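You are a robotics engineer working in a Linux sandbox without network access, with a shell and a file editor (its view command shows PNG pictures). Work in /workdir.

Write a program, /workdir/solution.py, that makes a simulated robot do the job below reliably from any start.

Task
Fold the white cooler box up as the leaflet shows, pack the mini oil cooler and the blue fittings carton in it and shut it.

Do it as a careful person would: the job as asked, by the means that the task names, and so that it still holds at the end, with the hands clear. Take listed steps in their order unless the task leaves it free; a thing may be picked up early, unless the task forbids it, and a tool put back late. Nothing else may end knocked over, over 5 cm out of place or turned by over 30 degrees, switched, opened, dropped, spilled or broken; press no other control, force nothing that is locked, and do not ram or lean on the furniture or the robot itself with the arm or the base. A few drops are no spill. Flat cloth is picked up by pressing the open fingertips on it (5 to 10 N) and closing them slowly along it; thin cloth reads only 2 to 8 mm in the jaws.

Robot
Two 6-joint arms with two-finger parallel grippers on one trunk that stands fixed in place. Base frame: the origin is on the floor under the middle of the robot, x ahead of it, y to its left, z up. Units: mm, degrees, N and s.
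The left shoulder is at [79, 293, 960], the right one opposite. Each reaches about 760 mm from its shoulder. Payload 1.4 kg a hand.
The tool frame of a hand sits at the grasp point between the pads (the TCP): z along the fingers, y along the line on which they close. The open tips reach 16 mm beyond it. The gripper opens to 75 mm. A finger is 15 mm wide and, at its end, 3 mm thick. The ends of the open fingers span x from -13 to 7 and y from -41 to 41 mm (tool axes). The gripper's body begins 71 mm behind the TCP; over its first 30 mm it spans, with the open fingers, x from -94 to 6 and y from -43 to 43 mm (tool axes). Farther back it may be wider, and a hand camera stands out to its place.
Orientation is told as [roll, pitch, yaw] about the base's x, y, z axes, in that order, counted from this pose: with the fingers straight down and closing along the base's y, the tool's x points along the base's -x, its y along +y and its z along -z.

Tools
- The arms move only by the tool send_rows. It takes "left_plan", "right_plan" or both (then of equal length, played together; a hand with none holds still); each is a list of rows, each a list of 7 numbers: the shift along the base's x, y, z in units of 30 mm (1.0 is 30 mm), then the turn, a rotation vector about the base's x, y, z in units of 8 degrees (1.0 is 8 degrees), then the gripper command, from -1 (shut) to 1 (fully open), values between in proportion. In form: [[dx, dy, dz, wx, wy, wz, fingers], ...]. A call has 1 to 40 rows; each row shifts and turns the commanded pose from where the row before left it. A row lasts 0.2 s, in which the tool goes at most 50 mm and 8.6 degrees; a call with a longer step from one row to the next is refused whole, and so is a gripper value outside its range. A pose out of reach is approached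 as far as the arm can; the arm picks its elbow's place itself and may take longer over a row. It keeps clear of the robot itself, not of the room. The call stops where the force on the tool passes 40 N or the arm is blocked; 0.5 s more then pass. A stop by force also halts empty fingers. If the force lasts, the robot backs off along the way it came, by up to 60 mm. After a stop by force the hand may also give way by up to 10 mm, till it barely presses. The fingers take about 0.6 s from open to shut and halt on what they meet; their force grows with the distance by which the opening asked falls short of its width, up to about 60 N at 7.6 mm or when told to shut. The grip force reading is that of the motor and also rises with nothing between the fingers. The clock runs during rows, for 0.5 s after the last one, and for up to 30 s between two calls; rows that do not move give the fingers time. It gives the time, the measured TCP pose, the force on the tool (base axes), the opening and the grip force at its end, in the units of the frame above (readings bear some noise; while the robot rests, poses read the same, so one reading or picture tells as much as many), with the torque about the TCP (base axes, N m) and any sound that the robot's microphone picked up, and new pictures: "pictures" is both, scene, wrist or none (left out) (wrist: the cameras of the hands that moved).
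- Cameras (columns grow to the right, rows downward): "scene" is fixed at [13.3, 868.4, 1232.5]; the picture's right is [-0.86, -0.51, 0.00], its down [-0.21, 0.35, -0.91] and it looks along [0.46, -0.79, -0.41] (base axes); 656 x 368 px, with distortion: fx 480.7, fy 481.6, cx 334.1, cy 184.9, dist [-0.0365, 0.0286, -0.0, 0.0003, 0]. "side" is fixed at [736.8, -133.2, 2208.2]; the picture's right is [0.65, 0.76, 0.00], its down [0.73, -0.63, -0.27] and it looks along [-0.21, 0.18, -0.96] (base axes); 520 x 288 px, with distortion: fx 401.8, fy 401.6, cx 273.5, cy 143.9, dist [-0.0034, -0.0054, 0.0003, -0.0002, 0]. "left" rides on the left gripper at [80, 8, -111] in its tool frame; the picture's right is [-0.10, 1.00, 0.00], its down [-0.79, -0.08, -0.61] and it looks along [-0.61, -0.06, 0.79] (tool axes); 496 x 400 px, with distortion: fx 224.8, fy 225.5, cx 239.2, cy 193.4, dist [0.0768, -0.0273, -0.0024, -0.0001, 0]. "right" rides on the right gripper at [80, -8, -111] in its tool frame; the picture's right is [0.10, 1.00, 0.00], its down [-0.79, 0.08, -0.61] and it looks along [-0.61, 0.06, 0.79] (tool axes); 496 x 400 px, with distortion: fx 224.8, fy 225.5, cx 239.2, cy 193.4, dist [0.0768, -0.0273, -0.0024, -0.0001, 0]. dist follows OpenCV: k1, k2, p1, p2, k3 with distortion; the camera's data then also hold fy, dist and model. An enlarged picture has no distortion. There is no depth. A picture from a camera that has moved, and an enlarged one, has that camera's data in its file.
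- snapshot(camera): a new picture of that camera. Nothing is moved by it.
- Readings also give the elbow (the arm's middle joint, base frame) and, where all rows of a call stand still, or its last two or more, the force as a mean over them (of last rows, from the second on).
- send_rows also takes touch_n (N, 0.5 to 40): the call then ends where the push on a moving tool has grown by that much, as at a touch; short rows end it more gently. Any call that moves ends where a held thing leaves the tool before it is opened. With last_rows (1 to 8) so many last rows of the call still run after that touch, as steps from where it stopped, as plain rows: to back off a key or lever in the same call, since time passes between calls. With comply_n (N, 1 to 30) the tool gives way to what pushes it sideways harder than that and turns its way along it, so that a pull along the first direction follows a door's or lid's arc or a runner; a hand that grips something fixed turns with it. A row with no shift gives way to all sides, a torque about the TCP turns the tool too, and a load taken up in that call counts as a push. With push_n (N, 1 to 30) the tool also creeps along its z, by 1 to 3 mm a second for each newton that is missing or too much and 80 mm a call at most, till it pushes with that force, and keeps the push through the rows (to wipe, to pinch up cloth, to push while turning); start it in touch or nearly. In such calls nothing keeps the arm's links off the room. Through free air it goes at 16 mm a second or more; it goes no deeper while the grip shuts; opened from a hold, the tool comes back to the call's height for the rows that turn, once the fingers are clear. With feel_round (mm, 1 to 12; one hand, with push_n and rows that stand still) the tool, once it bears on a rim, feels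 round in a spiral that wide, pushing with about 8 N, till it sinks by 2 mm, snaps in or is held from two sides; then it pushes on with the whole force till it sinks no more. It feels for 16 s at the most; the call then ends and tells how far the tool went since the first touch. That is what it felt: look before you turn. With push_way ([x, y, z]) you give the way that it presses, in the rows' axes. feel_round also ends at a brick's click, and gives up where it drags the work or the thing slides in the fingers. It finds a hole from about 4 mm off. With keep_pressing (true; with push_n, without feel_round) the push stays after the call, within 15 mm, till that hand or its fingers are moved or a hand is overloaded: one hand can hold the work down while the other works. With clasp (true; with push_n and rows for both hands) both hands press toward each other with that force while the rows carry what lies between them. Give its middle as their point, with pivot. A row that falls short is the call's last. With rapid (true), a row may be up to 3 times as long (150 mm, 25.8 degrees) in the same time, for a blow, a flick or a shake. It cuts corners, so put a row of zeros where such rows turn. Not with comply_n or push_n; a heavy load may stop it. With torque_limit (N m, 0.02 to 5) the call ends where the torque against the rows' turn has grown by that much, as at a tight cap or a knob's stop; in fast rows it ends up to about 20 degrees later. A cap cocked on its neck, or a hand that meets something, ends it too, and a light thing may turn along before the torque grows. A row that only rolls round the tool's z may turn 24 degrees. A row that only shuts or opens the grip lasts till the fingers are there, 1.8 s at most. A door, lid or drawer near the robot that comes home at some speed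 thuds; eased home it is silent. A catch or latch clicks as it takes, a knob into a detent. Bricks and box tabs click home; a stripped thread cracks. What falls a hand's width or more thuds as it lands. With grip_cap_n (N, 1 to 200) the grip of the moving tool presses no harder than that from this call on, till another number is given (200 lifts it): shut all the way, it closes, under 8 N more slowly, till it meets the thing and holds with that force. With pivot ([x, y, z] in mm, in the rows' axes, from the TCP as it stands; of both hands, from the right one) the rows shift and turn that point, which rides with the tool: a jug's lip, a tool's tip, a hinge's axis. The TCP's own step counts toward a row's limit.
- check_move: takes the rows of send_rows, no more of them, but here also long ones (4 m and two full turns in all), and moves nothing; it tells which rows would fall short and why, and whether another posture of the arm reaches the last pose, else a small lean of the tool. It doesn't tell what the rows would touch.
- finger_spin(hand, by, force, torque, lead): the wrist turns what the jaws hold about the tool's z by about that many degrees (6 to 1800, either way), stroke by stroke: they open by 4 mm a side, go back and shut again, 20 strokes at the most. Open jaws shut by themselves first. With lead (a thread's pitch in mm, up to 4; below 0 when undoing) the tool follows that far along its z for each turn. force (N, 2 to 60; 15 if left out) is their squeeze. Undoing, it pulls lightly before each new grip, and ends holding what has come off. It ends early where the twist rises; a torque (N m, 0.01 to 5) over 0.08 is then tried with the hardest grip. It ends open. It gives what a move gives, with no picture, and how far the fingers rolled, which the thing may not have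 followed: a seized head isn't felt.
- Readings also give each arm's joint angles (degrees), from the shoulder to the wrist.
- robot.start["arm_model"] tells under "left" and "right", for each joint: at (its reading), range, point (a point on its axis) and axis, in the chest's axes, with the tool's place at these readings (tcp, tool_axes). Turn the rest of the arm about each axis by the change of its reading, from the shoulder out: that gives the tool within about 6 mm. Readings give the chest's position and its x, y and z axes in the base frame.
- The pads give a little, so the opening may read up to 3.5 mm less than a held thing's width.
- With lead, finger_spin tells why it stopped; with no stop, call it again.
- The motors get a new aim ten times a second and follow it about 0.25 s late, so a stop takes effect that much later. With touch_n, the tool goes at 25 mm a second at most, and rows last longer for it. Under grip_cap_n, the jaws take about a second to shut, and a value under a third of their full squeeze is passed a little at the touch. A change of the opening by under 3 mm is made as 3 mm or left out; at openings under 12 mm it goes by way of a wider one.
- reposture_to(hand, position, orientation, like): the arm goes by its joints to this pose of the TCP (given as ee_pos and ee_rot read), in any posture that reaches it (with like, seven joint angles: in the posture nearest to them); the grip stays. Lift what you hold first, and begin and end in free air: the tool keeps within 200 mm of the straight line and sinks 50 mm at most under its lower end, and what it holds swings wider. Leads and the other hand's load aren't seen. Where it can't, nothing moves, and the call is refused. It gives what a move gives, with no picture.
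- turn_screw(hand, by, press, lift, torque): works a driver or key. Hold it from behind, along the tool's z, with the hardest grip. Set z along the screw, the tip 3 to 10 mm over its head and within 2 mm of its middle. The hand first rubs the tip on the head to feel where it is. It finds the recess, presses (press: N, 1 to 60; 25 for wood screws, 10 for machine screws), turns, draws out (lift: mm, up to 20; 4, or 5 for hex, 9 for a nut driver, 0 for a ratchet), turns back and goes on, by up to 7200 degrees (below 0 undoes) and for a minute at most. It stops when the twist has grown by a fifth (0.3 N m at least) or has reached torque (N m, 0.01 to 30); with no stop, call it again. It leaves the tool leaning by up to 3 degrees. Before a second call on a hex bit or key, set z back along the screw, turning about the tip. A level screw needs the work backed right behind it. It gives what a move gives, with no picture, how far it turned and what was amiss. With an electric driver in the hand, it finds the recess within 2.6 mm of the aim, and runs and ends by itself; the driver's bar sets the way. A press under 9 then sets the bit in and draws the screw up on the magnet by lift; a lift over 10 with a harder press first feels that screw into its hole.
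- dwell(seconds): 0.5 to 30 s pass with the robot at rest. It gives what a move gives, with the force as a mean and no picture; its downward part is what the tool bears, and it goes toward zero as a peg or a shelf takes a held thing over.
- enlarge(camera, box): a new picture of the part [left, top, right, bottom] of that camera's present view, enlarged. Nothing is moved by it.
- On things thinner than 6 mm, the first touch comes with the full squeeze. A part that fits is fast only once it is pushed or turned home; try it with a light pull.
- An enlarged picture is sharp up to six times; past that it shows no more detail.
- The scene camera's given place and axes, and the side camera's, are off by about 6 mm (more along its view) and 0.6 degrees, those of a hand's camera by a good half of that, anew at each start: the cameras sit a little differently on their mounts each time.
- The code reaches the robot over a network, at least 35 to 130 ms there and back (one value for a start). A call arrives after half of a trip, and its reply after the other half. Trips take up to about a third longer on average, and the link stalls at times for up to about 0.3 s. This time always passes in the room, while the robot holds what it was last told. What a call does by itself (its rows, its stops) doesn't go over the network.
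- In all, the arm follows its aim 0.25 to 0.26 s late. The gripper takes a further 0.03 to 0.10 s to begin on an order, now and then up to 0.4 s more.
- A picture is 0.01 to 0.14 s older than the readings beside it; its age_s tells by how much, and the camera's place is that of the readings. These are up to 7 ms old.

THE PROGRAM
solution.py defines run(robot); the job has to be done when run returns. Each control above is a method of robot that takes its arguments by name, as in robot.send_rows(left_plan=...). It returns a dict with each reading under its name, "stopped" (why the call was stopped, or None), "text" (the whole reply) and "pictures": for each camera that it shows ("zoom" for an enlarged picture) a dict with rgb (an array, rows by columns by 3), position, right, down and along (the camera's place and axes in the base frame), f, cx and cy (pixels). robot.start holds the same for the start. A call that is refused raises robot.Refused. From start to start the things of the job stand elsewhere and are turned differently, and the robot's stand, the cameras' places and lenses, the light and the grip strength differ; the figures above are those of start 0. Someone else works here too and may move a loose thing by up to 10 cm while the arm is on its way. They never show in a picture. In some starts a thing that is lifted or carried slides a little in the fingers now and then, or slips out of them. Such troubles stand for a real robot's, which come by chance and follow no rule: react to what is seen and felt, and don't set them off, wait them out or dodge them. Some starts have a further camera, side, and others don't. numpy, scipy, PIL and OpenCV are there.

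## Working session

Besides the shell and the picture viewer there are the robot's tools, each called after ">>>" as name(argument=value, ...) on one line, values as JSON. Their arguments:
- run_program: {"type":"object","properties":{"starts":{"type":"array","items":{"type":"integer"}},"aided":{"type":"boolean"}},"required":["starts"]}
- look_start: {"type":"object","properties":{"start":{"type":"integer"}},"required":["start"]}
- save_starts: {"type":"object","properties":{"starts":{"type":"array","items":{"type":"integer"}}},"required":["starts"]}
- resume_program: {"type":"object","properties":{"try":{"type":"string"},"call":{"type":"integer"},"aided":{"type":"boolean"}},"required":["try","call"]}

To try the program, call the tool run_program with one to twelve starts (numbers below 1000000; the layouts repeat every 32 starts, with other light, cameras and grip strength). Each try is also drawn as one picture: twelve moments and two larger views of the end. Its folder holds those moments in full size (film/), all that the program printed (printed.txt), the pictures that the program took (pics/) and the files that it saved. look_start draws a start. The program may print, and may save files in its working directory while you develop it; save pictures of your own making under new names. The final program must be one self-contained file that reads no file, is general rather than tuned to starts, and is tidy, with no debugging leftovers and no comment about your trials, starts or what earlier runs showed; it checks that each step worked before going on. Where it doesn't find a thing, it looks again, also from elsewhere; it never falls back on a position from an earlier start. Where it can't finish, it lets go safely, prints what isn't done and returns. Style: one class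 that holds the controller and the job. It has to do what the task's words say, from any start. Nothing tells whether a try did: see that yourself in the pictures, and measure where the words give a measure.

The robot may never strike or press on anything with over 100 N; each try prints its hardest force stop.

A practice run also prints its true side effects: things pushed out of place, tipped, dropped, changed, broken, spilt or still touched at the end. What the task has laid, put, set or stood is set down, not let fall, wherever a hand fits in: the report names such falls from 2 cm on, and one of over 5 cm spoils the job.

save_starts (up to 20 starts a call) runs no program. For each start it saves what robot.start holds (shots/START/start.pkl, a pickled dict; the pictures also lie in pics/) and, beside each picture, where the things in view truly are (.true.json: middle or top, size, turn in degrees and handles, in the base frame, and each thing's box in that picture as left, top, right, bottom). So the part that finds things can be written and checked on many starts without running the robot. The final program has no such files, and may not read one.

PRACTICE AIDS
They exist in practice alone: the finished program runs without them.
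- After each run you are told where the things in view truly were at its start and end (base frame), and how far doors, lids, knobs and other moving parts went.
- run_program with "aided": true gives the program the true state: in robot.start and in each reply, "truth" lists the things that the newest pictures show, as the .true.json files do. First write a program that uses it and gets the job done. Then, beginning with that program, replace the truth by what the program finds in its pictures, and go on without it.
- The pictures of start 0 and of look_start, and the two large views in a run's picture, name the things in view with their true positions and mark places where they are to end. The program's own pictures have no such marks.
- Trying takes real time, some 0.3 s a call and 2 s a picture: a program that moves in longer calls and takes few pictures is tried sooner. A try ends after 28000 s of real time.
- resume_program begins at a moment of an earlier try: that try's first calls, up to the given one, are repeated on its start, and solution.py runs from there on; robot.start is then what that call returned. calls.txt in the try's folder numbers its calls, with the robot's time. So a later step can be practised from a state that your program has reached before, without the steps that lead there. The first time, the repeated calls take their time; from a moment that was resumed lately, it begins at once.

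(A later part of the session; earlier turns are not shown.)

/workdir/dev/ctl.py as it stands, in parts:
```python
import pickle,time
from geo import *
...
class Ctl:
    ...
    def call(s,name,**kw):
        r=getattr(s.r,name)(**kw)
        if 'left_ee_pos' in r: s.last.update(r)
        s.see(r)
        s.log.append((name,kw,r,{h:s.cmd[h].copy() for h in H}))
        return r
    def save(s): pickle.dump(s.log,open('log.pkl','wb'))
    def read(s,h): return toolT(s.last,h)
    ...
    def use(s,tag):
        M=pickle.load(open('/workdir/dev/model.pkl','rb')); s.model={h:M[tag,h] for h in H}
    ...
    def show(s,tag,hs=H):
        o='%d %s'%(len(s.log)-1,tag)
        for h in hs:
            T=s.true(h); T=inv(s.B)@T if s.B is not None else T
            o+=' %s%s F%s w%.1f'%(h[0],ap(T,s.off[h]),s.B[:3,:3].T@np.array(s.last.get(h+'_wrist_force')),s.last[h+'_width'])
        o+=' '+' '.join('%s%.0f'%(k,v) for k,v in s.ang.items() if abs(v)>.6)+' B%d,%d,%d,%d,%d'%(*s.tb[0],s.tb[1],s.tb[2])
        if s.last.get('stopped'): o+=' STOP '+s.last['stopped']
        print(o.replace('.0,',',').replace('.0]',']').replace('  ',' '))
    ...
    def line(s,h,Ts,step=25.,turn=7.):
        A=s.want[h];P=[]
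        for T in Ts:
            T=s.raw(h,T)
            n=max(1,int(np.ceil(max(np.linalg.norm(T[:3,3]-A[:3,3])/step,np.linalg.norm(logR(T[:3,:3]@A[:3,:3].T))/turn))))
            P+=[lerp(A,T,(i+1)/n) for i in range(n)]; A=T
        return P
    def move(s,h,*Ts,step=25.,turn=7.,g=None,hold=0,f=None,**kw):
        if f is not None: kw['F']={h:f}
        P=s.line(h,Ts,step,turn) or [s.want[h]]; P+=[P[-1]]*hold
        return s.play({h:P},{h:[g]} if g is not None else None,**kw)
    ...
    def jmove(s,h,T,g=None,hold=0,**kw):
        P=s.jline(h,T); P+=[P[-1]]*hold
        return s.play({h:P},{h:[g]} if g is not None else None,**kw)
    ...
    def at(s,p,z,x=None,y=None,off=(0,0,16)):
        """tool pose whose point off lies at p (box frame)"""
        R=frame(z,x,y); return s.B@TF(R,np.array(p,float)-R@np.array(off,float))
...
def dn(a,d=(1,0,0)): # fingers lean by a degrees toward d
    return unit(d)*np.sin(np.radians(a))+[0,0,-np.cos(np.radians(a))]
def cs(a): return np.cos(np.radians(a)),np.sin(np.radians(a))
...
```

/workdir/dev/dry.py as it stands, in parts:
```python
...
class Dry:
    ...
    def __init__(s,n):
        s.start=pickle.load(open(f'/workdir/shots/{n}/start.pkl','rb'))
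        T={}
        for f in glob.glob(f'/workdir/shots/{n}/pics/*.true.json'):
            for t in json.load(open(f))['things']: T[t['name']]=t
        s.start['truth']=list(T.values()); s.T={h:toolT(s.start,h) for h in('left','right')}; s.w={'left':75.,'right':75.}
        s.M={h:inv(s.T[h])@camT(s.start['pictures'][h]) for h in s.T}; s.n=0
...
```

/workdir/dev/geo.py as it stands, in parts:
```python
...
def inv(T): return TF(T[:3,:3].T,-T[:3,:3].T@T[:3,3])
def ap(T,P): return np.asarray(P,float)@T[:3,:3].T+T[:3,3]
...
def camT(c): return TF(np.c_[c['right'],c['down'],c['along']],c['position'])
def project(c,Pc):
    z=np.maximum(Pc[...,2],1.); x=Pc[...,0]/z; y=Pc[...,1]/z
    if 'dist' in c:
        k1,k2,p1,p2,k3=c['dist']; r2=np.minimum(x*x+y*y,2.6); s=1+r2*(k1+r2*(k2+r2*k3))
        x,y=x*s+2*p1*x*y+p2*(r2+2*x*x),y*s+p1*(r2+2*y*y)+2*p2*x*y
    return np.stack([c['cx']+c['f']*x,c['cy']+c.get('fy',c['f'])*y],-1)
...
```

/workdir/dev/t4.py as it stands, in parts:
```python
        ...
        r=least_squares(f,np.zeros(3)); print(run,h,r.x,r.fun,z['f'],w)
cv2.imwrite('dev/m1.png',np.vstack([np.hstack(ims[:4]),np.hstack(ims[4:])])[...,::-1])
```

View /workdir/runs/013_start10/film.png

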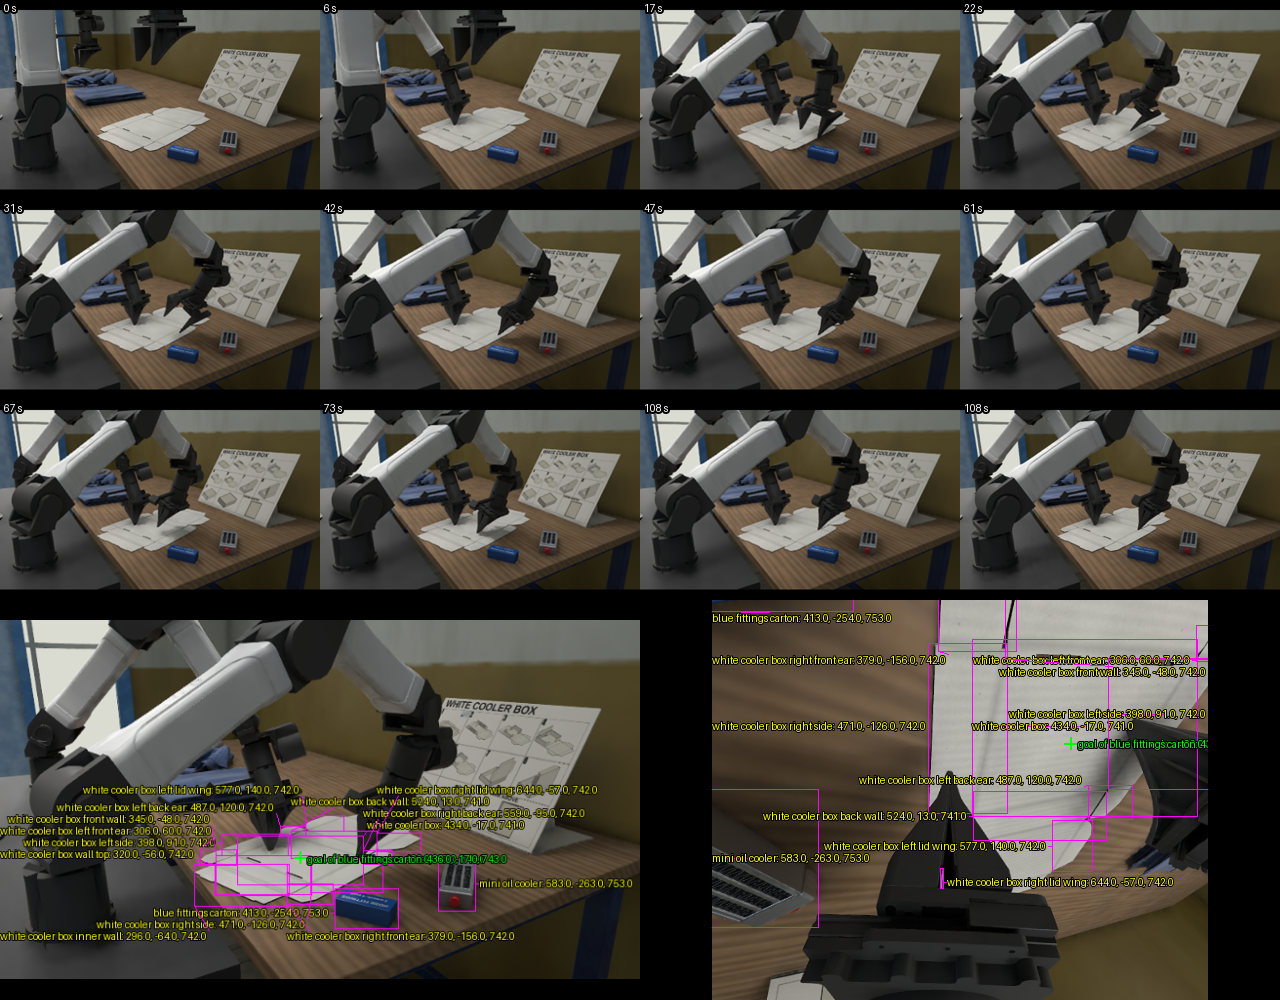

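```bash
cd /workdir; cat > solution.py <<'E'
import sys; sys.path.insert(0,'/workdir/dev')
from ctl import *
def run(robot):
    d=Ctl(robot); d.use('10')
    try:
        d.quiet=True; d.B=d.Bt
        L=lambda z:d.at((-55,-10,z),dn(25),x=(0,-1,0))
        d.jmove('left',L(40),g=0); d.move('left',L(1.5),step=10); d.move('left',f=(4,0,-27),hold=4); d.show('L',['left']); d.B=d.Bt
        h='right'; d.off[h]=np.array([0,-37.5,16])
        R=lambda x,z,a=4:d.at((x,0,z),dn(a,(-1,0,0)),x=(0,-1,0),off=d.off[h])
        d.jmove(h,R(150,40))
        d.move(h,R(141,-1),step=10,tag='near'); d.move(h,f=(0,0,-2),hold=1,tag='down')
        d.move(h,R(136.5,-1),step=2,f=(-3,0,-4),tag='in');d.move(h,f=(-15,0,-3),hold=3,tag='in'); d.quiet=False
        for a in(5,10,15,20,30,40,50,60,70):
            c,s=cs(a); fr=15; d.move(h,R(91.5+45*c,-1+45*s),step=2,turn=3,f=(-fr*c-3*s,0,-fr*s+3*c),hold=1,tag='a%d'%a)
        d.move(h,R(105,65),f=(0,0,0),tag='off'); d.call('dwell',seconds=5); d.show('5s',[]); d.B=d.Bt
        d.move(h,R(160,60));
        d.off[h]=np.array([0,0,16.])
        R=lambda x,z,a=30:d.at((x,0,z),dn(a,(-1,0,0)),x=(0,-1,0))
        d.quiet=True;d.move(h,R(160,10,45),g=0,hold=3);d.move(h,R(145,-1,45),step=5,f=(0,0,-2)); d.quiet=False
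        d.move(h,R(125,0,45),step=3,f=(-3,0,0),tag='under')
        if d.ang['RS']<8: return
        d.move(h,R(105,20,30),step=3,f=(-3,0,2),tag='push')
        d.move(h,R(94,28,15),step=3,f=(-4,0,0),tag='push')
        d.move(h,R(135,15,30),f=(0,0,0),tag='off');d.call('dwell',seconds=5); d.show('5s',[])
        d.move(h,R(105,15,30),step=5,f=(-3,0,2),tag='push');d.move(h,R(90,28,20),step=5,f=(-5,0,0),tag='push')
        d.move(h,R(66,26,20),step=3,f=(-4,0,-4),tag='push')
        d.move(h,R(90,28,20),step=5,f=(0,0,0),tag='back');d.move(h,R(135,20,20),tag='off');d.call('dwell',seconds=5); d.show('5s',[])
        d.move(h,R(105,15,30),step=5,f=(-3,0,2),tag='push');d.move(h,R(90,28,20),step=5,f=(-5,0,0),tag='push')
        d.move(h,R(66,26,20),step=3,f=(-4,0,-4),tag='push')
        d.move(h,R(58,6,20),step=3,f=(0,0,-10),tag='push');d.call('dwell',seconds=3); d.show('3s',[h])
        d.move(h,R(66,26,20),step=5,f=(0,0,0),tag='back');d.move(h,R(90,28,20),step=5,tag='back');d.move(h,R(135,30,20),tag='off');d.call('dwell',seconds=5); d.show('5s',[])
        d.call('dwell',seconds=25); d.show('30s',[])
    finally: d.save()
E
python3 dev/dry.py 10 | grep -E '###|dry|Err'
```

```text
dry ok 23 calls
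```

>>> run_program(starts=[10], aided=true)

```text
start 10: the program ran to its end; ended at 40 s after 23 calls; force stops 0; side effects: parcel is still touched; parcel right side is still touched; picture: runs/014_start10/film.png
truly, at the start (base frame, mm): white cooler box middle [433.0, -16.0, 741.0], turned -72.0 degrees; mini oil cooler middle [583.0, -263.0, 753.0], turned 40.0 degrees; white cooler box inside top [435.0, -15.0, 743.0], turned -72.0 degrees; blue fittings carton middle [413.0, -254.0, 753.0], turned 122.0 degrees; folded blue t-shirt middle [482.0, 516.0, 769.0], turned -89.0 degrees; folded blue t-shirt middle [490.0, 507.0, 749.0], turned -91.0 degrees; white cooler box right front ear middle [377.0, -154.0, 741.0], turned to -0.0 degrees (shut 90.0, open 0.0); white cooler box inner wall middle [295.0, -61.0, 741.0], turned to 0.0 degrees (shut 90.0, open 0.0); white cooler box wall top middle [319.0, -53.0, 741.0], turned to -0.0 degrees (shut 90.0, open 0.0); white cooler box right side middle [469.0, -124.0, 741.0], turned to 0.0 degrees (shut 90.0, open 0.0); white cooler box front wall middle [344.0, -45.0, 741.0], turned to -0.0 degrees (shut 90.0, open 0.0); white cooler box left side middle [397.0, 93.0, 741.0], turned to 0.0 degrees (shut 90.0, open 0.0); white cooler box left back ear middle [486.0, 122.0, 741.0], turned to 0.0 degrees (shut 90.0, open 0.0); white cooler box left front ear middle [306.0, 62.0, 741.0], turned to -0.0 degrees (shut 90.0, open 0.0); white cooler box right back ear middle [558.0, -94.0, 741.0], turned to 0.0 degrees (shut 90.0, open 0.0); white cooler box left lid wing middle [577.0, 142.0, 741.0], turned to 0.0 degrees (shut 90.0, open 0.0)
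truly, at the end (base frame, mm): white cooler box middle [433.0, -16.0, 741.0], turned -72.0 degrees; mini oil cooler middle [583.0, -263.0, 753.0], turned 40.0 degrees; white cooler box inside top [435.0, -15.0, 743.0], turned -72.0 degrees; blue fittings carton middle [413.0, -254.0, 753.0], turned 122.0 degrees; white cooler box right side middle [469.0, -124.0, 743.0], turned to 4.9 degrees (shut 90.0, open 0.0); white cooler box left side middle [397.0, 93.0, 741.0], turned to 0.1 degrees (shut 90.0, open 0.0); white cooler box left front ear middle [306.0, 62.0, 742.0], turned to 0.0 degrees (shut 90.0, open 0.0); white cooler box right front ear middle [377.0, -154.0, 743.0], turned to -0.0 degrees (shut 90.0, open 0.0); white cooler box right back ear middle [558.0, -95.0, 743.0], turned to 0.0 degrees (shut 90.0, open 0.0); white cooler box front wall middle [344.0, -45.0, 742.0], turned to 0.0 degrees (shut 90.0, open 0.0); white cooler box left back ear middle [486.0, 122.0, 742.0], turned to 0.1 degrees (shut 90.0, open 0.0); white cooler box wall top middle [319.0, -54.0, 742.0], turned to -0.0 degrees (shut 90.0, open 0.0); white cooler box back wall middle [523.0, 14.0, 741.0], turned to 0.1 degrees (shut 90.0, open 0.0); white cooler box inner wall middle [295.0, -62.0, 742.0], turned to -0.0 degrees (shut 90.0, open 0.0); white cooler box right lid wing middle [643.0, -56.0, 742.0], turned to -0.0 degrees (shut 90.0, open 0.0); white cooler box left lid wing middle [577.0, 141.0, 742.0], turned to 0.0 degrees (shut 90.0, open 0.0)
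truly, parts that move: white cooler box right front ear turns from 90 (shut) to 0 (open) degrees: -0 at the start, -0 to -0 on the way, -0 at the end; white cooler box inner wall turns from 90 (shut) to 0 (open) degrees: 0 at the start, 0 to 0 on the way, -0 at the end; white cooler box wall top turns from 90 (shut) to 0 (open) degrees: -0 at the start, -0 to -0 on the way, -0 at the end; white cooler box right side turns from 90 (shut) to 0 (open) degrees: 0 at the start, 0 to 22 on the way, 4.9 at the end; white cooler box front wall turns from 90 (shut) to 0 (open) degrees: -0 at the start, -0 to -0 on the way, 0 at the end; white cooler box left side turns from 90 (shut) to 0 (open) degrees: 0 at the start, 0 to 0.1 on the way, 0.1 at the end; white cooler box left back ear turns from 90 (shut) to 0 (open) degrees: 0 at the start, 0 to 0.1 on the way, 0.1 at the end; white cooler box left front ear turns from 90 (shut) to 0 (open) degrees: -0 at the start, -0 to -0 on the way, 0 at the end
3 L l[-60.1 -14.7 -4.9] F[-8.2 -0.5 29.6] w0.0 B433,-16,741,-72,0
9 a5 r[129.4 -1.2  2.2] F[13.1 2.2 -1.5] w75.0 RS4 B433,-16,741,-72,0
10 a10 r[128.9 -1.8  5.7] F[14.6 0.2 -1.8] w75.0 RS8 B433,-16,741,-72,0
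11 a15 r[128.6 -1.7  5.9] F[15.  0.9 -1.7] w75.1 RS9 B433,-16,741,-72,0
12 a20 r[128.5 -1.9  6.2] F[14.3 2. -0.6] w75.1 RS9 B433,-16,741,-72,0
13 a30 r[128.2 -1.9  8.5] F[15.1 3.9 -0.7] w75.1 RS12 B433,-16,741,-72,0
14 a40 r[128.2 -2.5  9.2] F[15.1 1.2 -0.4] w75.0 RS13 B433,-16,741,-72,0
15 a50 r[128.1 -2.3 10.7] F[12.6 2.1 -1.1] w75.0 RS15 B433,-16,741,-72,0
16 a60 r[127.4 -2.7 13.5] F[12.8 1.3 0. ] w75.0 RS19 B433,-16,741,-72,0
17 a70 r[126.9 -3.1 15.6] F[11.8 -1.9 0.4] w75.0 RS22 B433,-16,741,-72,0
18 off r[94.5 -9.7 42.4] F[-0.2 -0.5 -0.8] w75.0 RS5 B433,-16,741,-72,0
19 5s RS5 B433,-16,741,-72,0
20 r[157.6 -2.  57.2] F[-0.5 3.4 0. ] w75.0 RS5 B433,-16,741,-72,0
23 under r[134.2 -0.8  1. ] F[8.3 3.5 0. ] w0.0 RS5 B433,-16,741,-72,0
```

```bash
cd /workdir; python3 - <<'E'
s=open('solution.py').read()
a=s.index("        for a in(5,10"); b=s.index("        d.move(h,R(105,65)")
s=s[:a]+"""        for i in range(14):
            a=d.ang['RS']; c,s=cs(a); c2,s2=cs(a+8); fr=14; d.move(h,R(91.5+45*c2,-1+45*s2),step=2,turn=3,f=(-fr*c-4*s,0,-fr*s+4*c),hold=1,tag='a%d'%a)
            if d.ang['RS']>70 or d.ang['RS']<a-3: break
"""+s[b:]
open('solution.py','w').write(s)
E
python3 dev/dry.py 10 | grep -E '###|dry|Err'
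```

```text
dry ok 28 calls
```

>>> run_program(starts=[10], aided=true)

```text
start 10: the program ran to its end; ended at 111 s after 41 calls; force stops 0; side effects: parcel is still touched; picture: runs/015_start10/film.png
truly, at the start (base frame, mm): white cooler box middle [433.0, -16.0, 741.0], turned -72.0 degrees; mini oil cooler middle [583.0, -263.0, 753.0], turned 40.0 degrees; white cooler box inside top [435.0, -15.0, 743.0], turned -72.0 degrees; blue fittings carton middle [413.0, -254.0, 753.0], turned 122.0 degrees; folded blue t-shirt middle [482.0, 516.0, 769.0], turned -89.0 degrees; folded blue t-shirt middle [490.0, 507.0, 749.0], turned -91.0 degrees; white cooler box right front ear middle [377.0, -154.0, 741.0], turned to -0.0 degrees (shut 90.0, open 0.0); white cooler box inner wall middle [295.0, -61.0, 741.0], turned to 0.0 degrees (shut 90.0, open 0.0); white cooler box wall top middle [319.0, -53.0, 741.0], turned to -0.0 degrees (shut 90.0, open 0.0); white cooler box right side middle [469.0, -124.0, 741.0], turned to 0.0 degrees (shut 90.0, open 0.0); white cooler box front wall middle [344.0, -45.0, 741.0], turned to -0.0 degrees (shut 90.0, open 0.0); white cooler box left side middle [397.0, 93.0, 741.0], turned to 0.0 degrees (shut 90.0, open 0.0); white cooler box left back ear middle [486.0, 122.0, 741.0], turned to 0.0 degrees (shut 90.0, open 0.0); white cooler box left front ear middle [306.0, 62.0, 741.0], turned to -0.0 degrees (shut 90.0, open 0.0); white cooler box right back ear middle [558.0, -94.0, 741.0], turned to 0.0 degrees (shut 90.0, open 0.0); white cooler box left lid wing middle [577.0, 142.0, 741.0], turned to 0.0 degrees (shut 90.0, open 0.0)
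truly, at the end (base frame, mm): white cooler box middle [434.0, -17.0, 741.0], turned -71.0 degrees; mini oil cooler middle [583.0, -263.0, 753.0], turned 40.0 degrees; white cooler box inside top [436.0, -17.0, 743.0], turned -71.0 degrees; blue fittings carton middle [413.0, -254.0, 753.0], turned 122.0 degrees; white cooler box right side middle [464.0, -107.0, 764.0], turned to 82.7 degrees (shut 90.0, open 0.0); white cooler box left side middle [398.0, 91.0, 742.0], turned to 0.2 degrees (shut 90.0, open 0.0); white cooler box left front ear middle [306.0, 60.0, 742.0], turned to 0.0 degrees (shut 90.0, open 0.0); white cooler box front wall middle [345.0, -47.0, 742.0], turned to 0.0 degrees (shut 90.0, open 0.0); white cooler box right front ear middle [373.0, -139.0, 764.0], turned to -3.7 degrees (shut 90.0, open 0.0); white cooler box right back ear middle [553.0, -78.0, 763.0], turned to -3.7 degrees (shut 90.0, open 0.0); white cooler box left back ear middle [487.0, 121.0, 742.0], turned to 0.1 degrees (shut 90.0, open 0.0); white cooler box wall top middle [320.0, -55.0, 742.0], turned to -0.0 degrees (shut 90.0, open 0.0); white cooler box back wall middle [523.0, 13.0, 741.0], turned to 0.1 degrees (shut 90.0, open 0.0); white cooler box inner wall middle [296.0, -64.0, 742.0], turned to -0.0 degrees (shut 90.0, open 0.0); white cooler box right lid wing middle [644.0, -56.0, 742.0], turned to -0.0 degrees (shut 90.0, open 0.0); white cooler box left lid wing middle [577.0, 141.0, 742.0], turned to 0.0 degrees (shut 90.0, open 0.0)
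truly, parts that move: white cooler box right front ear turns from 90 (shut) to 0 (open) degrees: -0 at the start, -17.1 to -0 on the way, -3.7 at the end; white cooler box inner wall turns from 90 (shut) to 0 (open) degrees: 0 at the start, 0 to 0 on the way, -0 at the end; white cooler box wall top turns from 90 (shut) to 0 (open) degrees: -0 at the start, -0 to -0 on the way, -0 at the end; white cooler box right side turns from 90 (shut) to 0 (open) degrees: 0 at the start, 0 to 142.3 on the way, 82.7 at the end; white cooler box front wall turns from 90 (shut) to 0 (open) degrees: -0 at the start, -0 to -0 on the way, 0 at the end; white cooler box left side turns from 90 (shut) to 0 (open) degrees: 0 at the start, 0 to 0.2 on the way, 0.2 at the end; white cooler box left back ear turns from 90 (shut) to 0 (open) degrees: 0 at the start, 0 to 0.1 on the way, 0.1 at the end; white cooler box left front ear turns from 90 (shut) to 0 (open) degrees: -0 at the start, -0 to -0 on the way, 0 at the end
3 L l[-59.8 -14.5 -4.9] F[-7.8 -0.7 28.9] w0.0 B433,-16,741,-72,0
9 a0 r[129.2 -2.  8.4] F[12.5 0.7 -2.1] w75.0 RS11 B433,-16,741,-72,0
10 a11 r[126.9 -2.  15.8] F[13.3 0.2 -0.4] w75.0 RS22 B433,-16,741,-72,0
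11 a21 r[125.  -2.4 19.4] F[14.6 1.  1. ] w75.0 RS27 B433,-16,741,-72,0
12 a27 r[122.2 -2.3 24.6] F[12.1 0.2 3. ] w75.0 RS35 B433,-16,741,-72,0
13 a34 r[117.7 -2.7 30.2] F[11.1 -0.3 4.8] w75.0 RS44 B433,-16,741,-72,0
14 a44 r[110.5 -2.7 36.3] F[9.8 1.2 7.6] w75.0 RS57 B433,-16,741,-72,0
15 a56 r[ 48. -10.9 27.2] F[-0.2 1.4 0.5] w75.0 RS54 B433,-16,741,-72,0
16 off r[98.3 -2.1 63.7] F[-0.4 -0.2 -1.2] w75.0 RS54 B433,-16,741,-72,0
17 5s RS54 B433,-16,741,-72,0
18 r[158.2 -2.1 57.9] F[-0.7 2.9 -0.2] w75.0 RS54 B433,-16,741,-72,0
21 under r[111.8 -3.5  1.4] F[ 0.3 1.4 -0.7] w0.0 RS54 B433,-16,741,-72,0
22 push r[100.1 -1.9 18.3] F[ 2.6 3.7 -2.9] w0.0 RS69 B434,-16,741,-72,0
23 push r[94.1 -3. 20. ] F[ 3.8 -0.4 -4.1] w0.0 RS85 B434,-16,741,-72,0
24 off r[135.8 -0.3 14.8] F[-1.3 -3.6 0.5] w0.0 RS54 B434,-16,741,-72,0
25 5s RS54 B434,-16,741,-72,0
26 push r[98.8 -3.4 20.9] F[ 2.2 -2.5 0.8] w0.0 RS76 B434,-16,741,-72,0
27 push r[88.9 -3.6 22.5] F[ 5.3 0.1 -1.9] w0.0 RS99 B434,-16,741,-72,0
28 push r[78.3 -2.9 18.3] F[5.6 1.5 1.2] w0.0 RS127 B434,-16,741,-72,0
29 back r[100.1 -1.4 22.8] F[ 0.6 1.9 -0.6] w0.0 RS82 B434,-16,741,-72,0
30 off r[138.1 -0.9 20. ] F[ 0.2 -1.4 0.8] w0.0 RS64 B434,-16,741,-72,0
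31 5s RS64 B434,-16,741,-72,0
32 push r[97.2 0.1 22.9] F[ 2.4 -2.8 -0.4] w0.0 RS81 B434,-16,741,-72,0
33 push r[85.7 -0.8 22.6] F[ 3.2 1.7 -0.7] w0.0 RS108 B434,-16,741,-72,0
34 push r[73.6 -0.2 19.9] F[6. 2.6 2.4] w0.0 RS135 B434,-16,741,-72,0
35 push r[72.8 -0.7 14.9] F[ 2.2 0.9 14.1] w0.0 RS141 RF-14 RB-14 B434,-16,741,-72,0
36 3s r[72.5 -0.7 14.5] F[ 3.8 0.6 13.8] w0.0 RS142 RF-17 RB-17 B434,-16,741,-72,0
37 back r[77.4 -0.2 24.5] F[ 2. -3.8 0.3] w0.0 RS125 RF-4 RB-4 B434,-17,741,-72,0
38 back r[95.4 0.4 25.9] F[ 0.1 -0.6 -0.6] w0.0 RS94 RF-4 RB-4 B434,-17,741,-72,0
39 off r[137.4 -1.5 29.3] F[-0.8 -4.4 0.9] w0.0 RS83 RF-4 RB-4 B434,-17,741,-72,0
40 5s RS83 RF-4 RB-4 B434,-17,741,-72,0
41 30s RS83 RF-4 RB-4 B434,-17,741,-71,0
```

```bash
cd /workdir
cat dev/ortho.py; python3 -c "
from PIL import Image; print(Image.open('dev/ortho.png').size)"
```

```text
import pickle,numpy as np,cv2
L=pickle.load(open('runs/005_start0/log.pkl','rb'))
Z=[r['pictures']['zoom'] for n,k,r in L if n=='enlarge' and k['camera']=='side'][:6]
a=np.radians(-20.4); X=np.array([np.cos(a),np.sin(a),0]);Y=np.array([-np.sin(a),np.cos(a),0])
S=4
us=np.arange(-160,160,1/S);vs=np.arange(-190,310,1/S)
V,U=np.meshgrid(vs,us)
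P=np.array([494,169,743])+U[...,None]*X+V[...,None]*Y
acc=np.zeros(U.shape+(3,));W=np.zeros(U.shape)
for c in Z:
    d=P-c['position'];z=d@c['along'];x=c['cx']+c['f']*(d@c['right'])/z;y=c['cy']+c['f']*(d@c['down'])/z
    h,w=c['rgb'].shape[:2]
    wt=np.clip(np.minimum(np.minimum(x,w-1-x),np.minimum(y,h-1-y)),0,30)
    acc+=cv2.remap(c['rgb'],x.astype('f4'),y.astype('f4'),cv2.INTER_CUBIC)*wt[...,None];W+=wt
im=(acc/np.maximum(W,1e-6)[...,None]).astype('u1')
cv2.imwrite('dev/ortho.png',im[...,::-1])
f=im.astype(float); ch=cv2.GaussianBlur(f[...,2]/(f[...,0]+1),(0,0),1.0)
g=cv2.GaussianBlur(f.mean(2),(0,0),1.0)
print(g[640,800],g[40,800])
m=(g>135).astype('u1')
cs,hi=cv2.findContours(m,cv2.RETR_CCOMP,cv2.CHAIN_APPROX_NONE)
for c in sorted(cs,key=cv2.contourArea)[::-1][:6]:
    if cv2.contourArea(c)<500: continue
    p=cv2.approxPolyDP(c,2.5,True)[:,0]
    print(cv2.contourArea(c)/16,[(round(us[j],1),round(vs[i],1)) for i,j in p.tolist()].__repr__().replace('np.float64',''))
(2000, 1280)
```

View /workdir/dev/ortho.png

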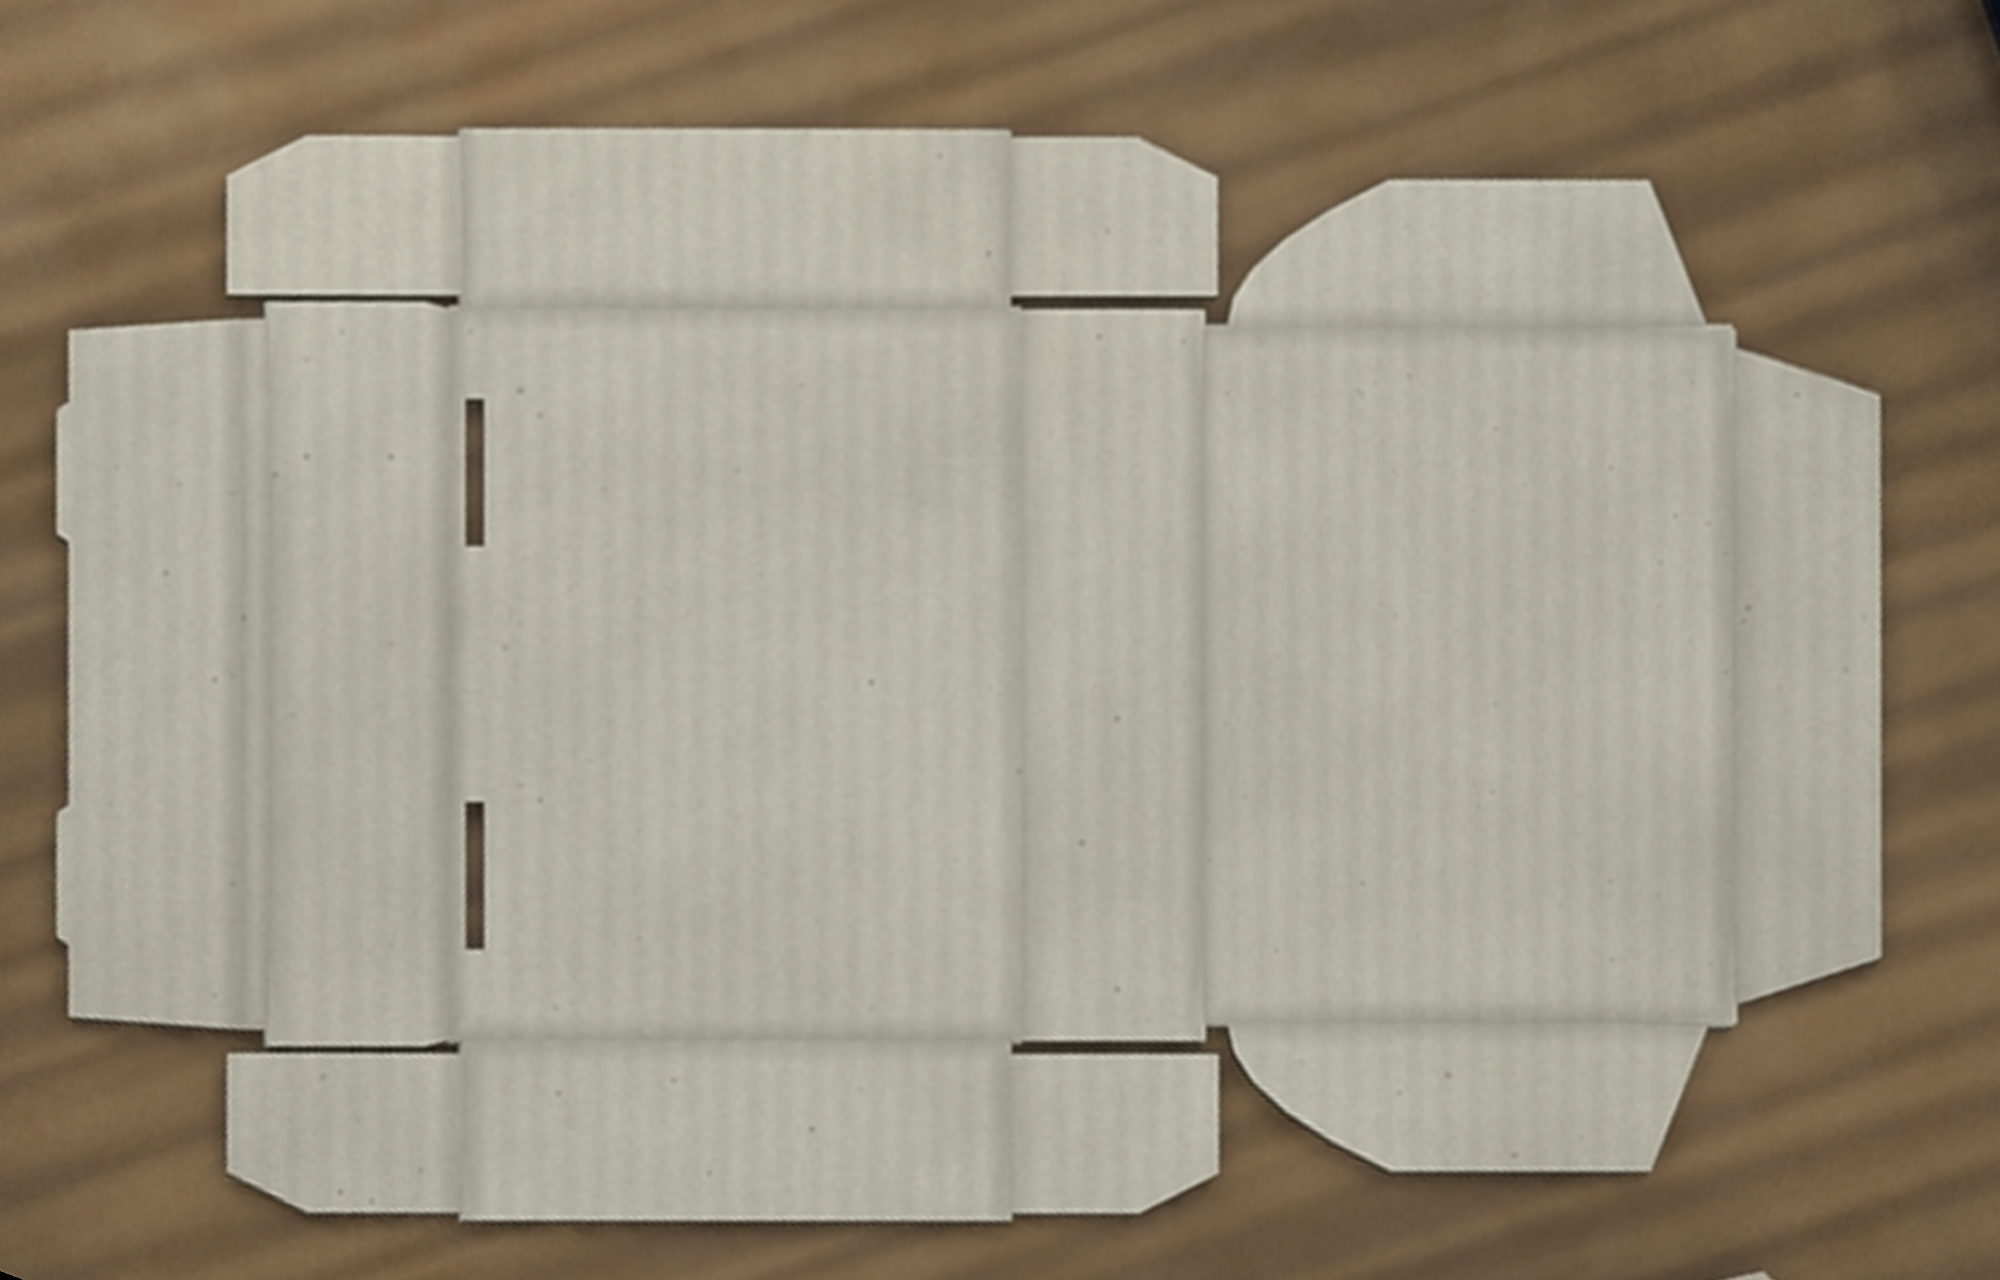

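```bash
cd /workdir; cat > dev/lay.py <<'E'
import pickle,sys; sys.path.insert(0,'dev')
from geo import *
S=2.6; xs=np.arange(860,120,-S); ys=np.arange(620,-420,-S); Y,X=np.meshgrid(ys,xs); P=np.stack([X,Y,X*0+741],-1)
ims=[]
for n in range(20):
    c=pickle.load(open(f'shots/{n}/start.pkl','rb'))['pictures']['side']
    uv=project(c,ap(inv(camT(c)),P)).astype('f4'); im=cv2.remap(c['rgb'],uv[...,0],uv[...,1],cv2.INTER_CUBIC)
    for x in range(200,900,100): cv2.line(im,(0,int((860-x)/S)),(8 if x!=400 else 1000,int((860-x)/S)),(255,0,0),1)
    for y in range(-400,700,100): cv2.line(im,(int((620-y)/S),0),(int((620-y)/S),8 if y else 1000),(255,0,0),1)
    cv2.putText(im,str(n),(12,22),0,.6,(255,255,0),2); ims.append(im)
cv2.imwrite('dev/m1.png',np.vstack([np.hstack(ims[i:i+4]) for i in range(0,20,4)])[...,::-1])
E
python3 dev/lay.py
```

```text
(no output)
```

View /workdir/dev/m1.png

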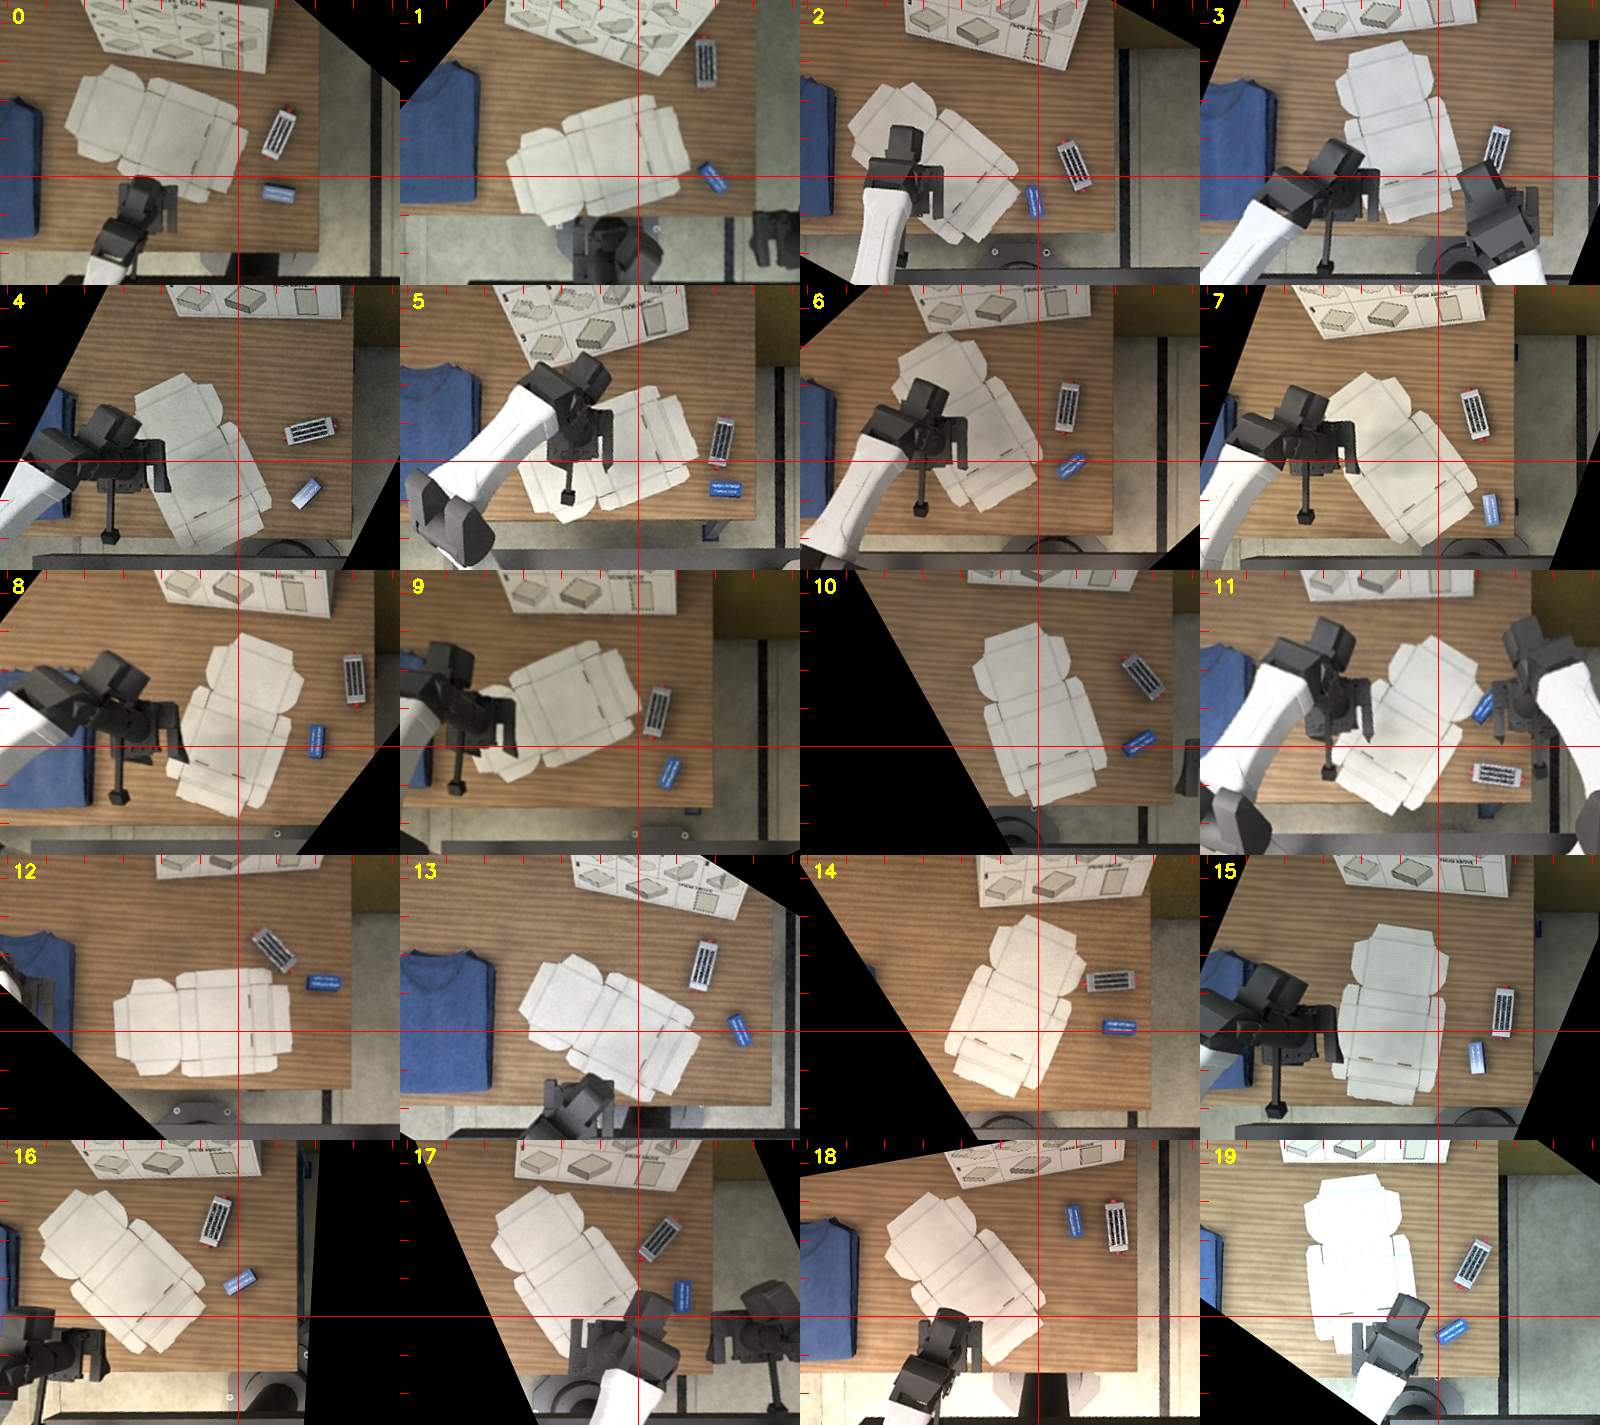

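```bash
cd /workdir; python3 - <<'E'
s=open('dev/ctl.py').read()
s=s.replace("s.log.append((name,kw,r,{h:s.cmd[h].copy() for h in H}))","s.log.append((name,kw,r,{h:s.cmd[h].copy() for h in H},copy.deepcopy({k:getattr(s,k) for k in('want','F','g','sgn','off','B','bias','ang')})))")
s=s.replace("import pickle,time","import pickle,time,copy")
s=s.replace("    def save(s):","""    def resume(s,run,n):
        L=pickle.load(open('/workdir/runs/%s/log.pkl'%run,'rb'))[:n+1]; e=L[n]; s.log=L; s.cmd=e[3]
        if len(e)>4:
            a=s.ang; s.__dict__.update(e[4]); s.ang.update(a)
        else:
            s.B=s.Bt; s.g={h:0 for h in H}
        if len(e)>4 and e[2].get('stopped'):
            for h in H:
                if h+'_plan' in e[1]: s.cmd[h]=s.read(h); s.want[h]=s.read(h)
    def save(s):""")
open('dev/ctl.py','w').write(s)
E
cat > solution.py <<'E'
import sys; sys.path.insert(0,'/workdir/dev')
from ctl import *
def run(robot):
    d=Ctl(robot); d.use('10'); d.resume('015_start10',25)
    try:
        h='right'
        R=lambda x,z,a=30:d.at((x,0,z),dn(a,(-1,0,0)),x=(0,-1,0))
        def go(a,t):
            d.quiet=True; c,s=cs(a)
            d.move(h,R(110,18,30),step=10,f=(0,0,0)); 
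            P=[R(91.5+30*cs(b)[0]+2*cs(b)[1],30*cs(b)[1],25) for b in np.linspace(60,a,5)]
            d.move(h,*P,step=6,f=(-5*s,0,5*c)); p=d.ang['RS']
            if t: d.call('dwell',seconds=t)
            p2=d.ang['RS']
            d.move(h,*P[::-1],R(135,20),step=10,f=(0,0,0)); print(a,t,'peak',p,p2,'rest',d.ang['RS'])
        go(100,0);go(100,20);go(115,0);go(115,0);go(115,20);go(130,0);go(130,20);go(145,0);go(145,20);go(160,0);go(160,20)
    finally: d.save()
E
```

```text
(no output)
```

>>> resume_program(try="015_start10", call=25, aided=true)

```text
start 10: the program ran to its end; ended at 222 s after 38 calls; force stops 0; side effects: parcel is still touched; picture: runs/016_start10/film.png
truly, at the start (base frame, mm): white cooler box middle [433.0, -16.0, 741.0], turned -72.0 degrees; mini oil cooler middle [583.0, -263.0, 753.0], turned 40.0 degrees; white cooler box inside top [435.0, -15.0, 743.0], turned -72.0 degrees; blue fittings carton middle [413.0, -254.0, 753.0], turned 122.0 degrees; folded blue t-shirt middle [482.0, 516.0, 769.0], turned -89.0 degrees; folded blue t-shirt middle [490.0, 507.0, 749.0], turned -91.0 degrees; white cooler box right front ear middle [377.0, -154.0, 741.0], turned to -0.0 degrees (shut 90.0, open 0.0); white cooler box inner wall middle [295.0, -61.0, 741.0], turned to 0.0 degrees (shut 90.0, open 0.0); white cooler box wall top middle [319.0, -53.0, 741.0], turned to -0.0 degrees (shut 90.0, open 0.0); white cooler box right side middle [469.0, -124.0, 741.0], turned to 0.0 degrees (shut 90.0, open 0.0); white cooler box front wall middle [344.0, -45.0, 741.0], turned to -0.0 degrees (shut 90.0, open 0.0); white cooler box left side middle [397.0, 93.0, 741.0], turned to 0.0 degrees (shut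 90.0, open 0.0); white cooler box left back ear middle [486.0, 122.0, 741.0], turned to 0.0 degrees (shut 90.0, open 0.0); white cooler box left front ear middle [306.0, 62.0, 741.0], turned to -0.0 degrees (shut 90.0, open 0.0); white cooler box right back ear middle [558.0, -94.0, 741.0], turned to 0.0 degrees (shut 90.0, open 0.0); white cooler box left lid wing middle [577.0, 142.0, 741.0], turned to 0.0 degrees (shut 90.0, open 0.0)
truly, at the end (base frame, mm): white cooler box middle [434.0, -18.0, 741.0], turned -71.0 degrees; mini oil cooler middle [583.0, -263.0, 753.0], turned 40.0 degrees; white cooler box inside top [436.0, -17.0, 743.0], turned -71.0 degrees; blue fittings carton middle [413.0, -254.0, 753.0], turned 122.0 degrees; white cooler box right side middle [465.0, -107.0, 764.0], turned to 82.0 degrees (shut 90.0, open 0.0); white cooler box left side middle [398.0, 91.0, 742.0], turned to 0.2 degrees (shut 90.0, open 0.0); white cooler box left front ear middle [306.0, 60.0, 742.0], turned to 0.0 degrees (shut 90.0, open 0.0); white cooler box front wall middle [345.0, -48.0, 742.0], turned to 0.1 degrees (shut 90.0, open 0.0); white cooler box right front ear middle [373.0, -139.0, 764.0], turned to -0.9 degrees (shut 90.0, open 0.0); white cooler box right back ear middle [553.0, -78.0, 764.0], turned to -0.9 degrees (shut 90.0, open 0.0); white cooler box left back ear middle [487.0, 120.0, 742.0], turned to 0.2 degrees (shut 90.0, open 0.0); white cooler box wall top middle [320.0, -56.0, 742.0], turned to -0.0 degrees (shut 90.0, open 0.0); white cooler box back wall middle [524.0, 12.0, 741.0], turned to 0.1 degrees (shut 90.0, open 0.0); white cooler box inner wall middle [296.0, -64.0, 742.0], turned to -0.0 degrees (shut 90.0, open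 0.0); white cooler box right lid wing middle [644.0, -57.0, 742.0], turned to -0.0 degrees (shut 90.0, open 0.0); white cooler box left lid wing middle [578.0, 140.0, 742.0], turned to 0.0 degrees (shut 90.0, open 0.0)
truly, parts that move: white cooler box right front ear turns from 90 (shut) to 0 (open) degrees: -0 at the start, -6.7 to -0 on the way, -0.9 at the end; white cooler box inner wall turns from 90 (shut) to 0 (open) degrees: 0 at the start, 0 to 0 on the way, -0 at the end; white cooler box wall top turns from 90 (shut) to 0 (open) degrees: -0 at the start, -0 to -0 on the way, -0 at the end; white cooler box right side turns from 90 (shut) to 0 (open) degrees: 0 at the start, 0 to 137.7 on the way, 82 at the end; white cooler box front wall turns from 90 (shut) to 0 (open) degrees: -0 at the start, -0 to 0.1 on the way, 0.1 at the end; white cooler box left side turns from 90 (shut) to 0 (open) degrees: 0 at the start, 0 to 0.2 on the way, 0.2 at the end; white cooler box left back ear turns from 90 (shut) to 0 (open) degrees: 0 at the start, 0 to 0.2 on the way, 0.2 at the end; white cooler box left front ear turns from 90 (shut) to 0 (open) degrees: -0 at the start, -0 to -0 on the way, 0 at the end
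100 0 peak 101.0 101.0 rest 53.7
100 20 peak 102.4 102.4 rest 55.6
115 0 peak 110.5 110.5 rest 58.0
115 0 peak 112.8 112.8 rest 60.4
115 20 peak 113.0 115.0 rest 67.7
130 0 peak 129.3 129.3 rest 71.0
130 20 peak 130.8 134.4 rest 79.8
145 0 peak 135.8 135.8 rest 80.2
145 20 peak 135.4 137.0 rest 81.5
160 0 peak 135.3 135.3 rest 81.5
160 20 peak 136.5 137.7 rest 82.0
```

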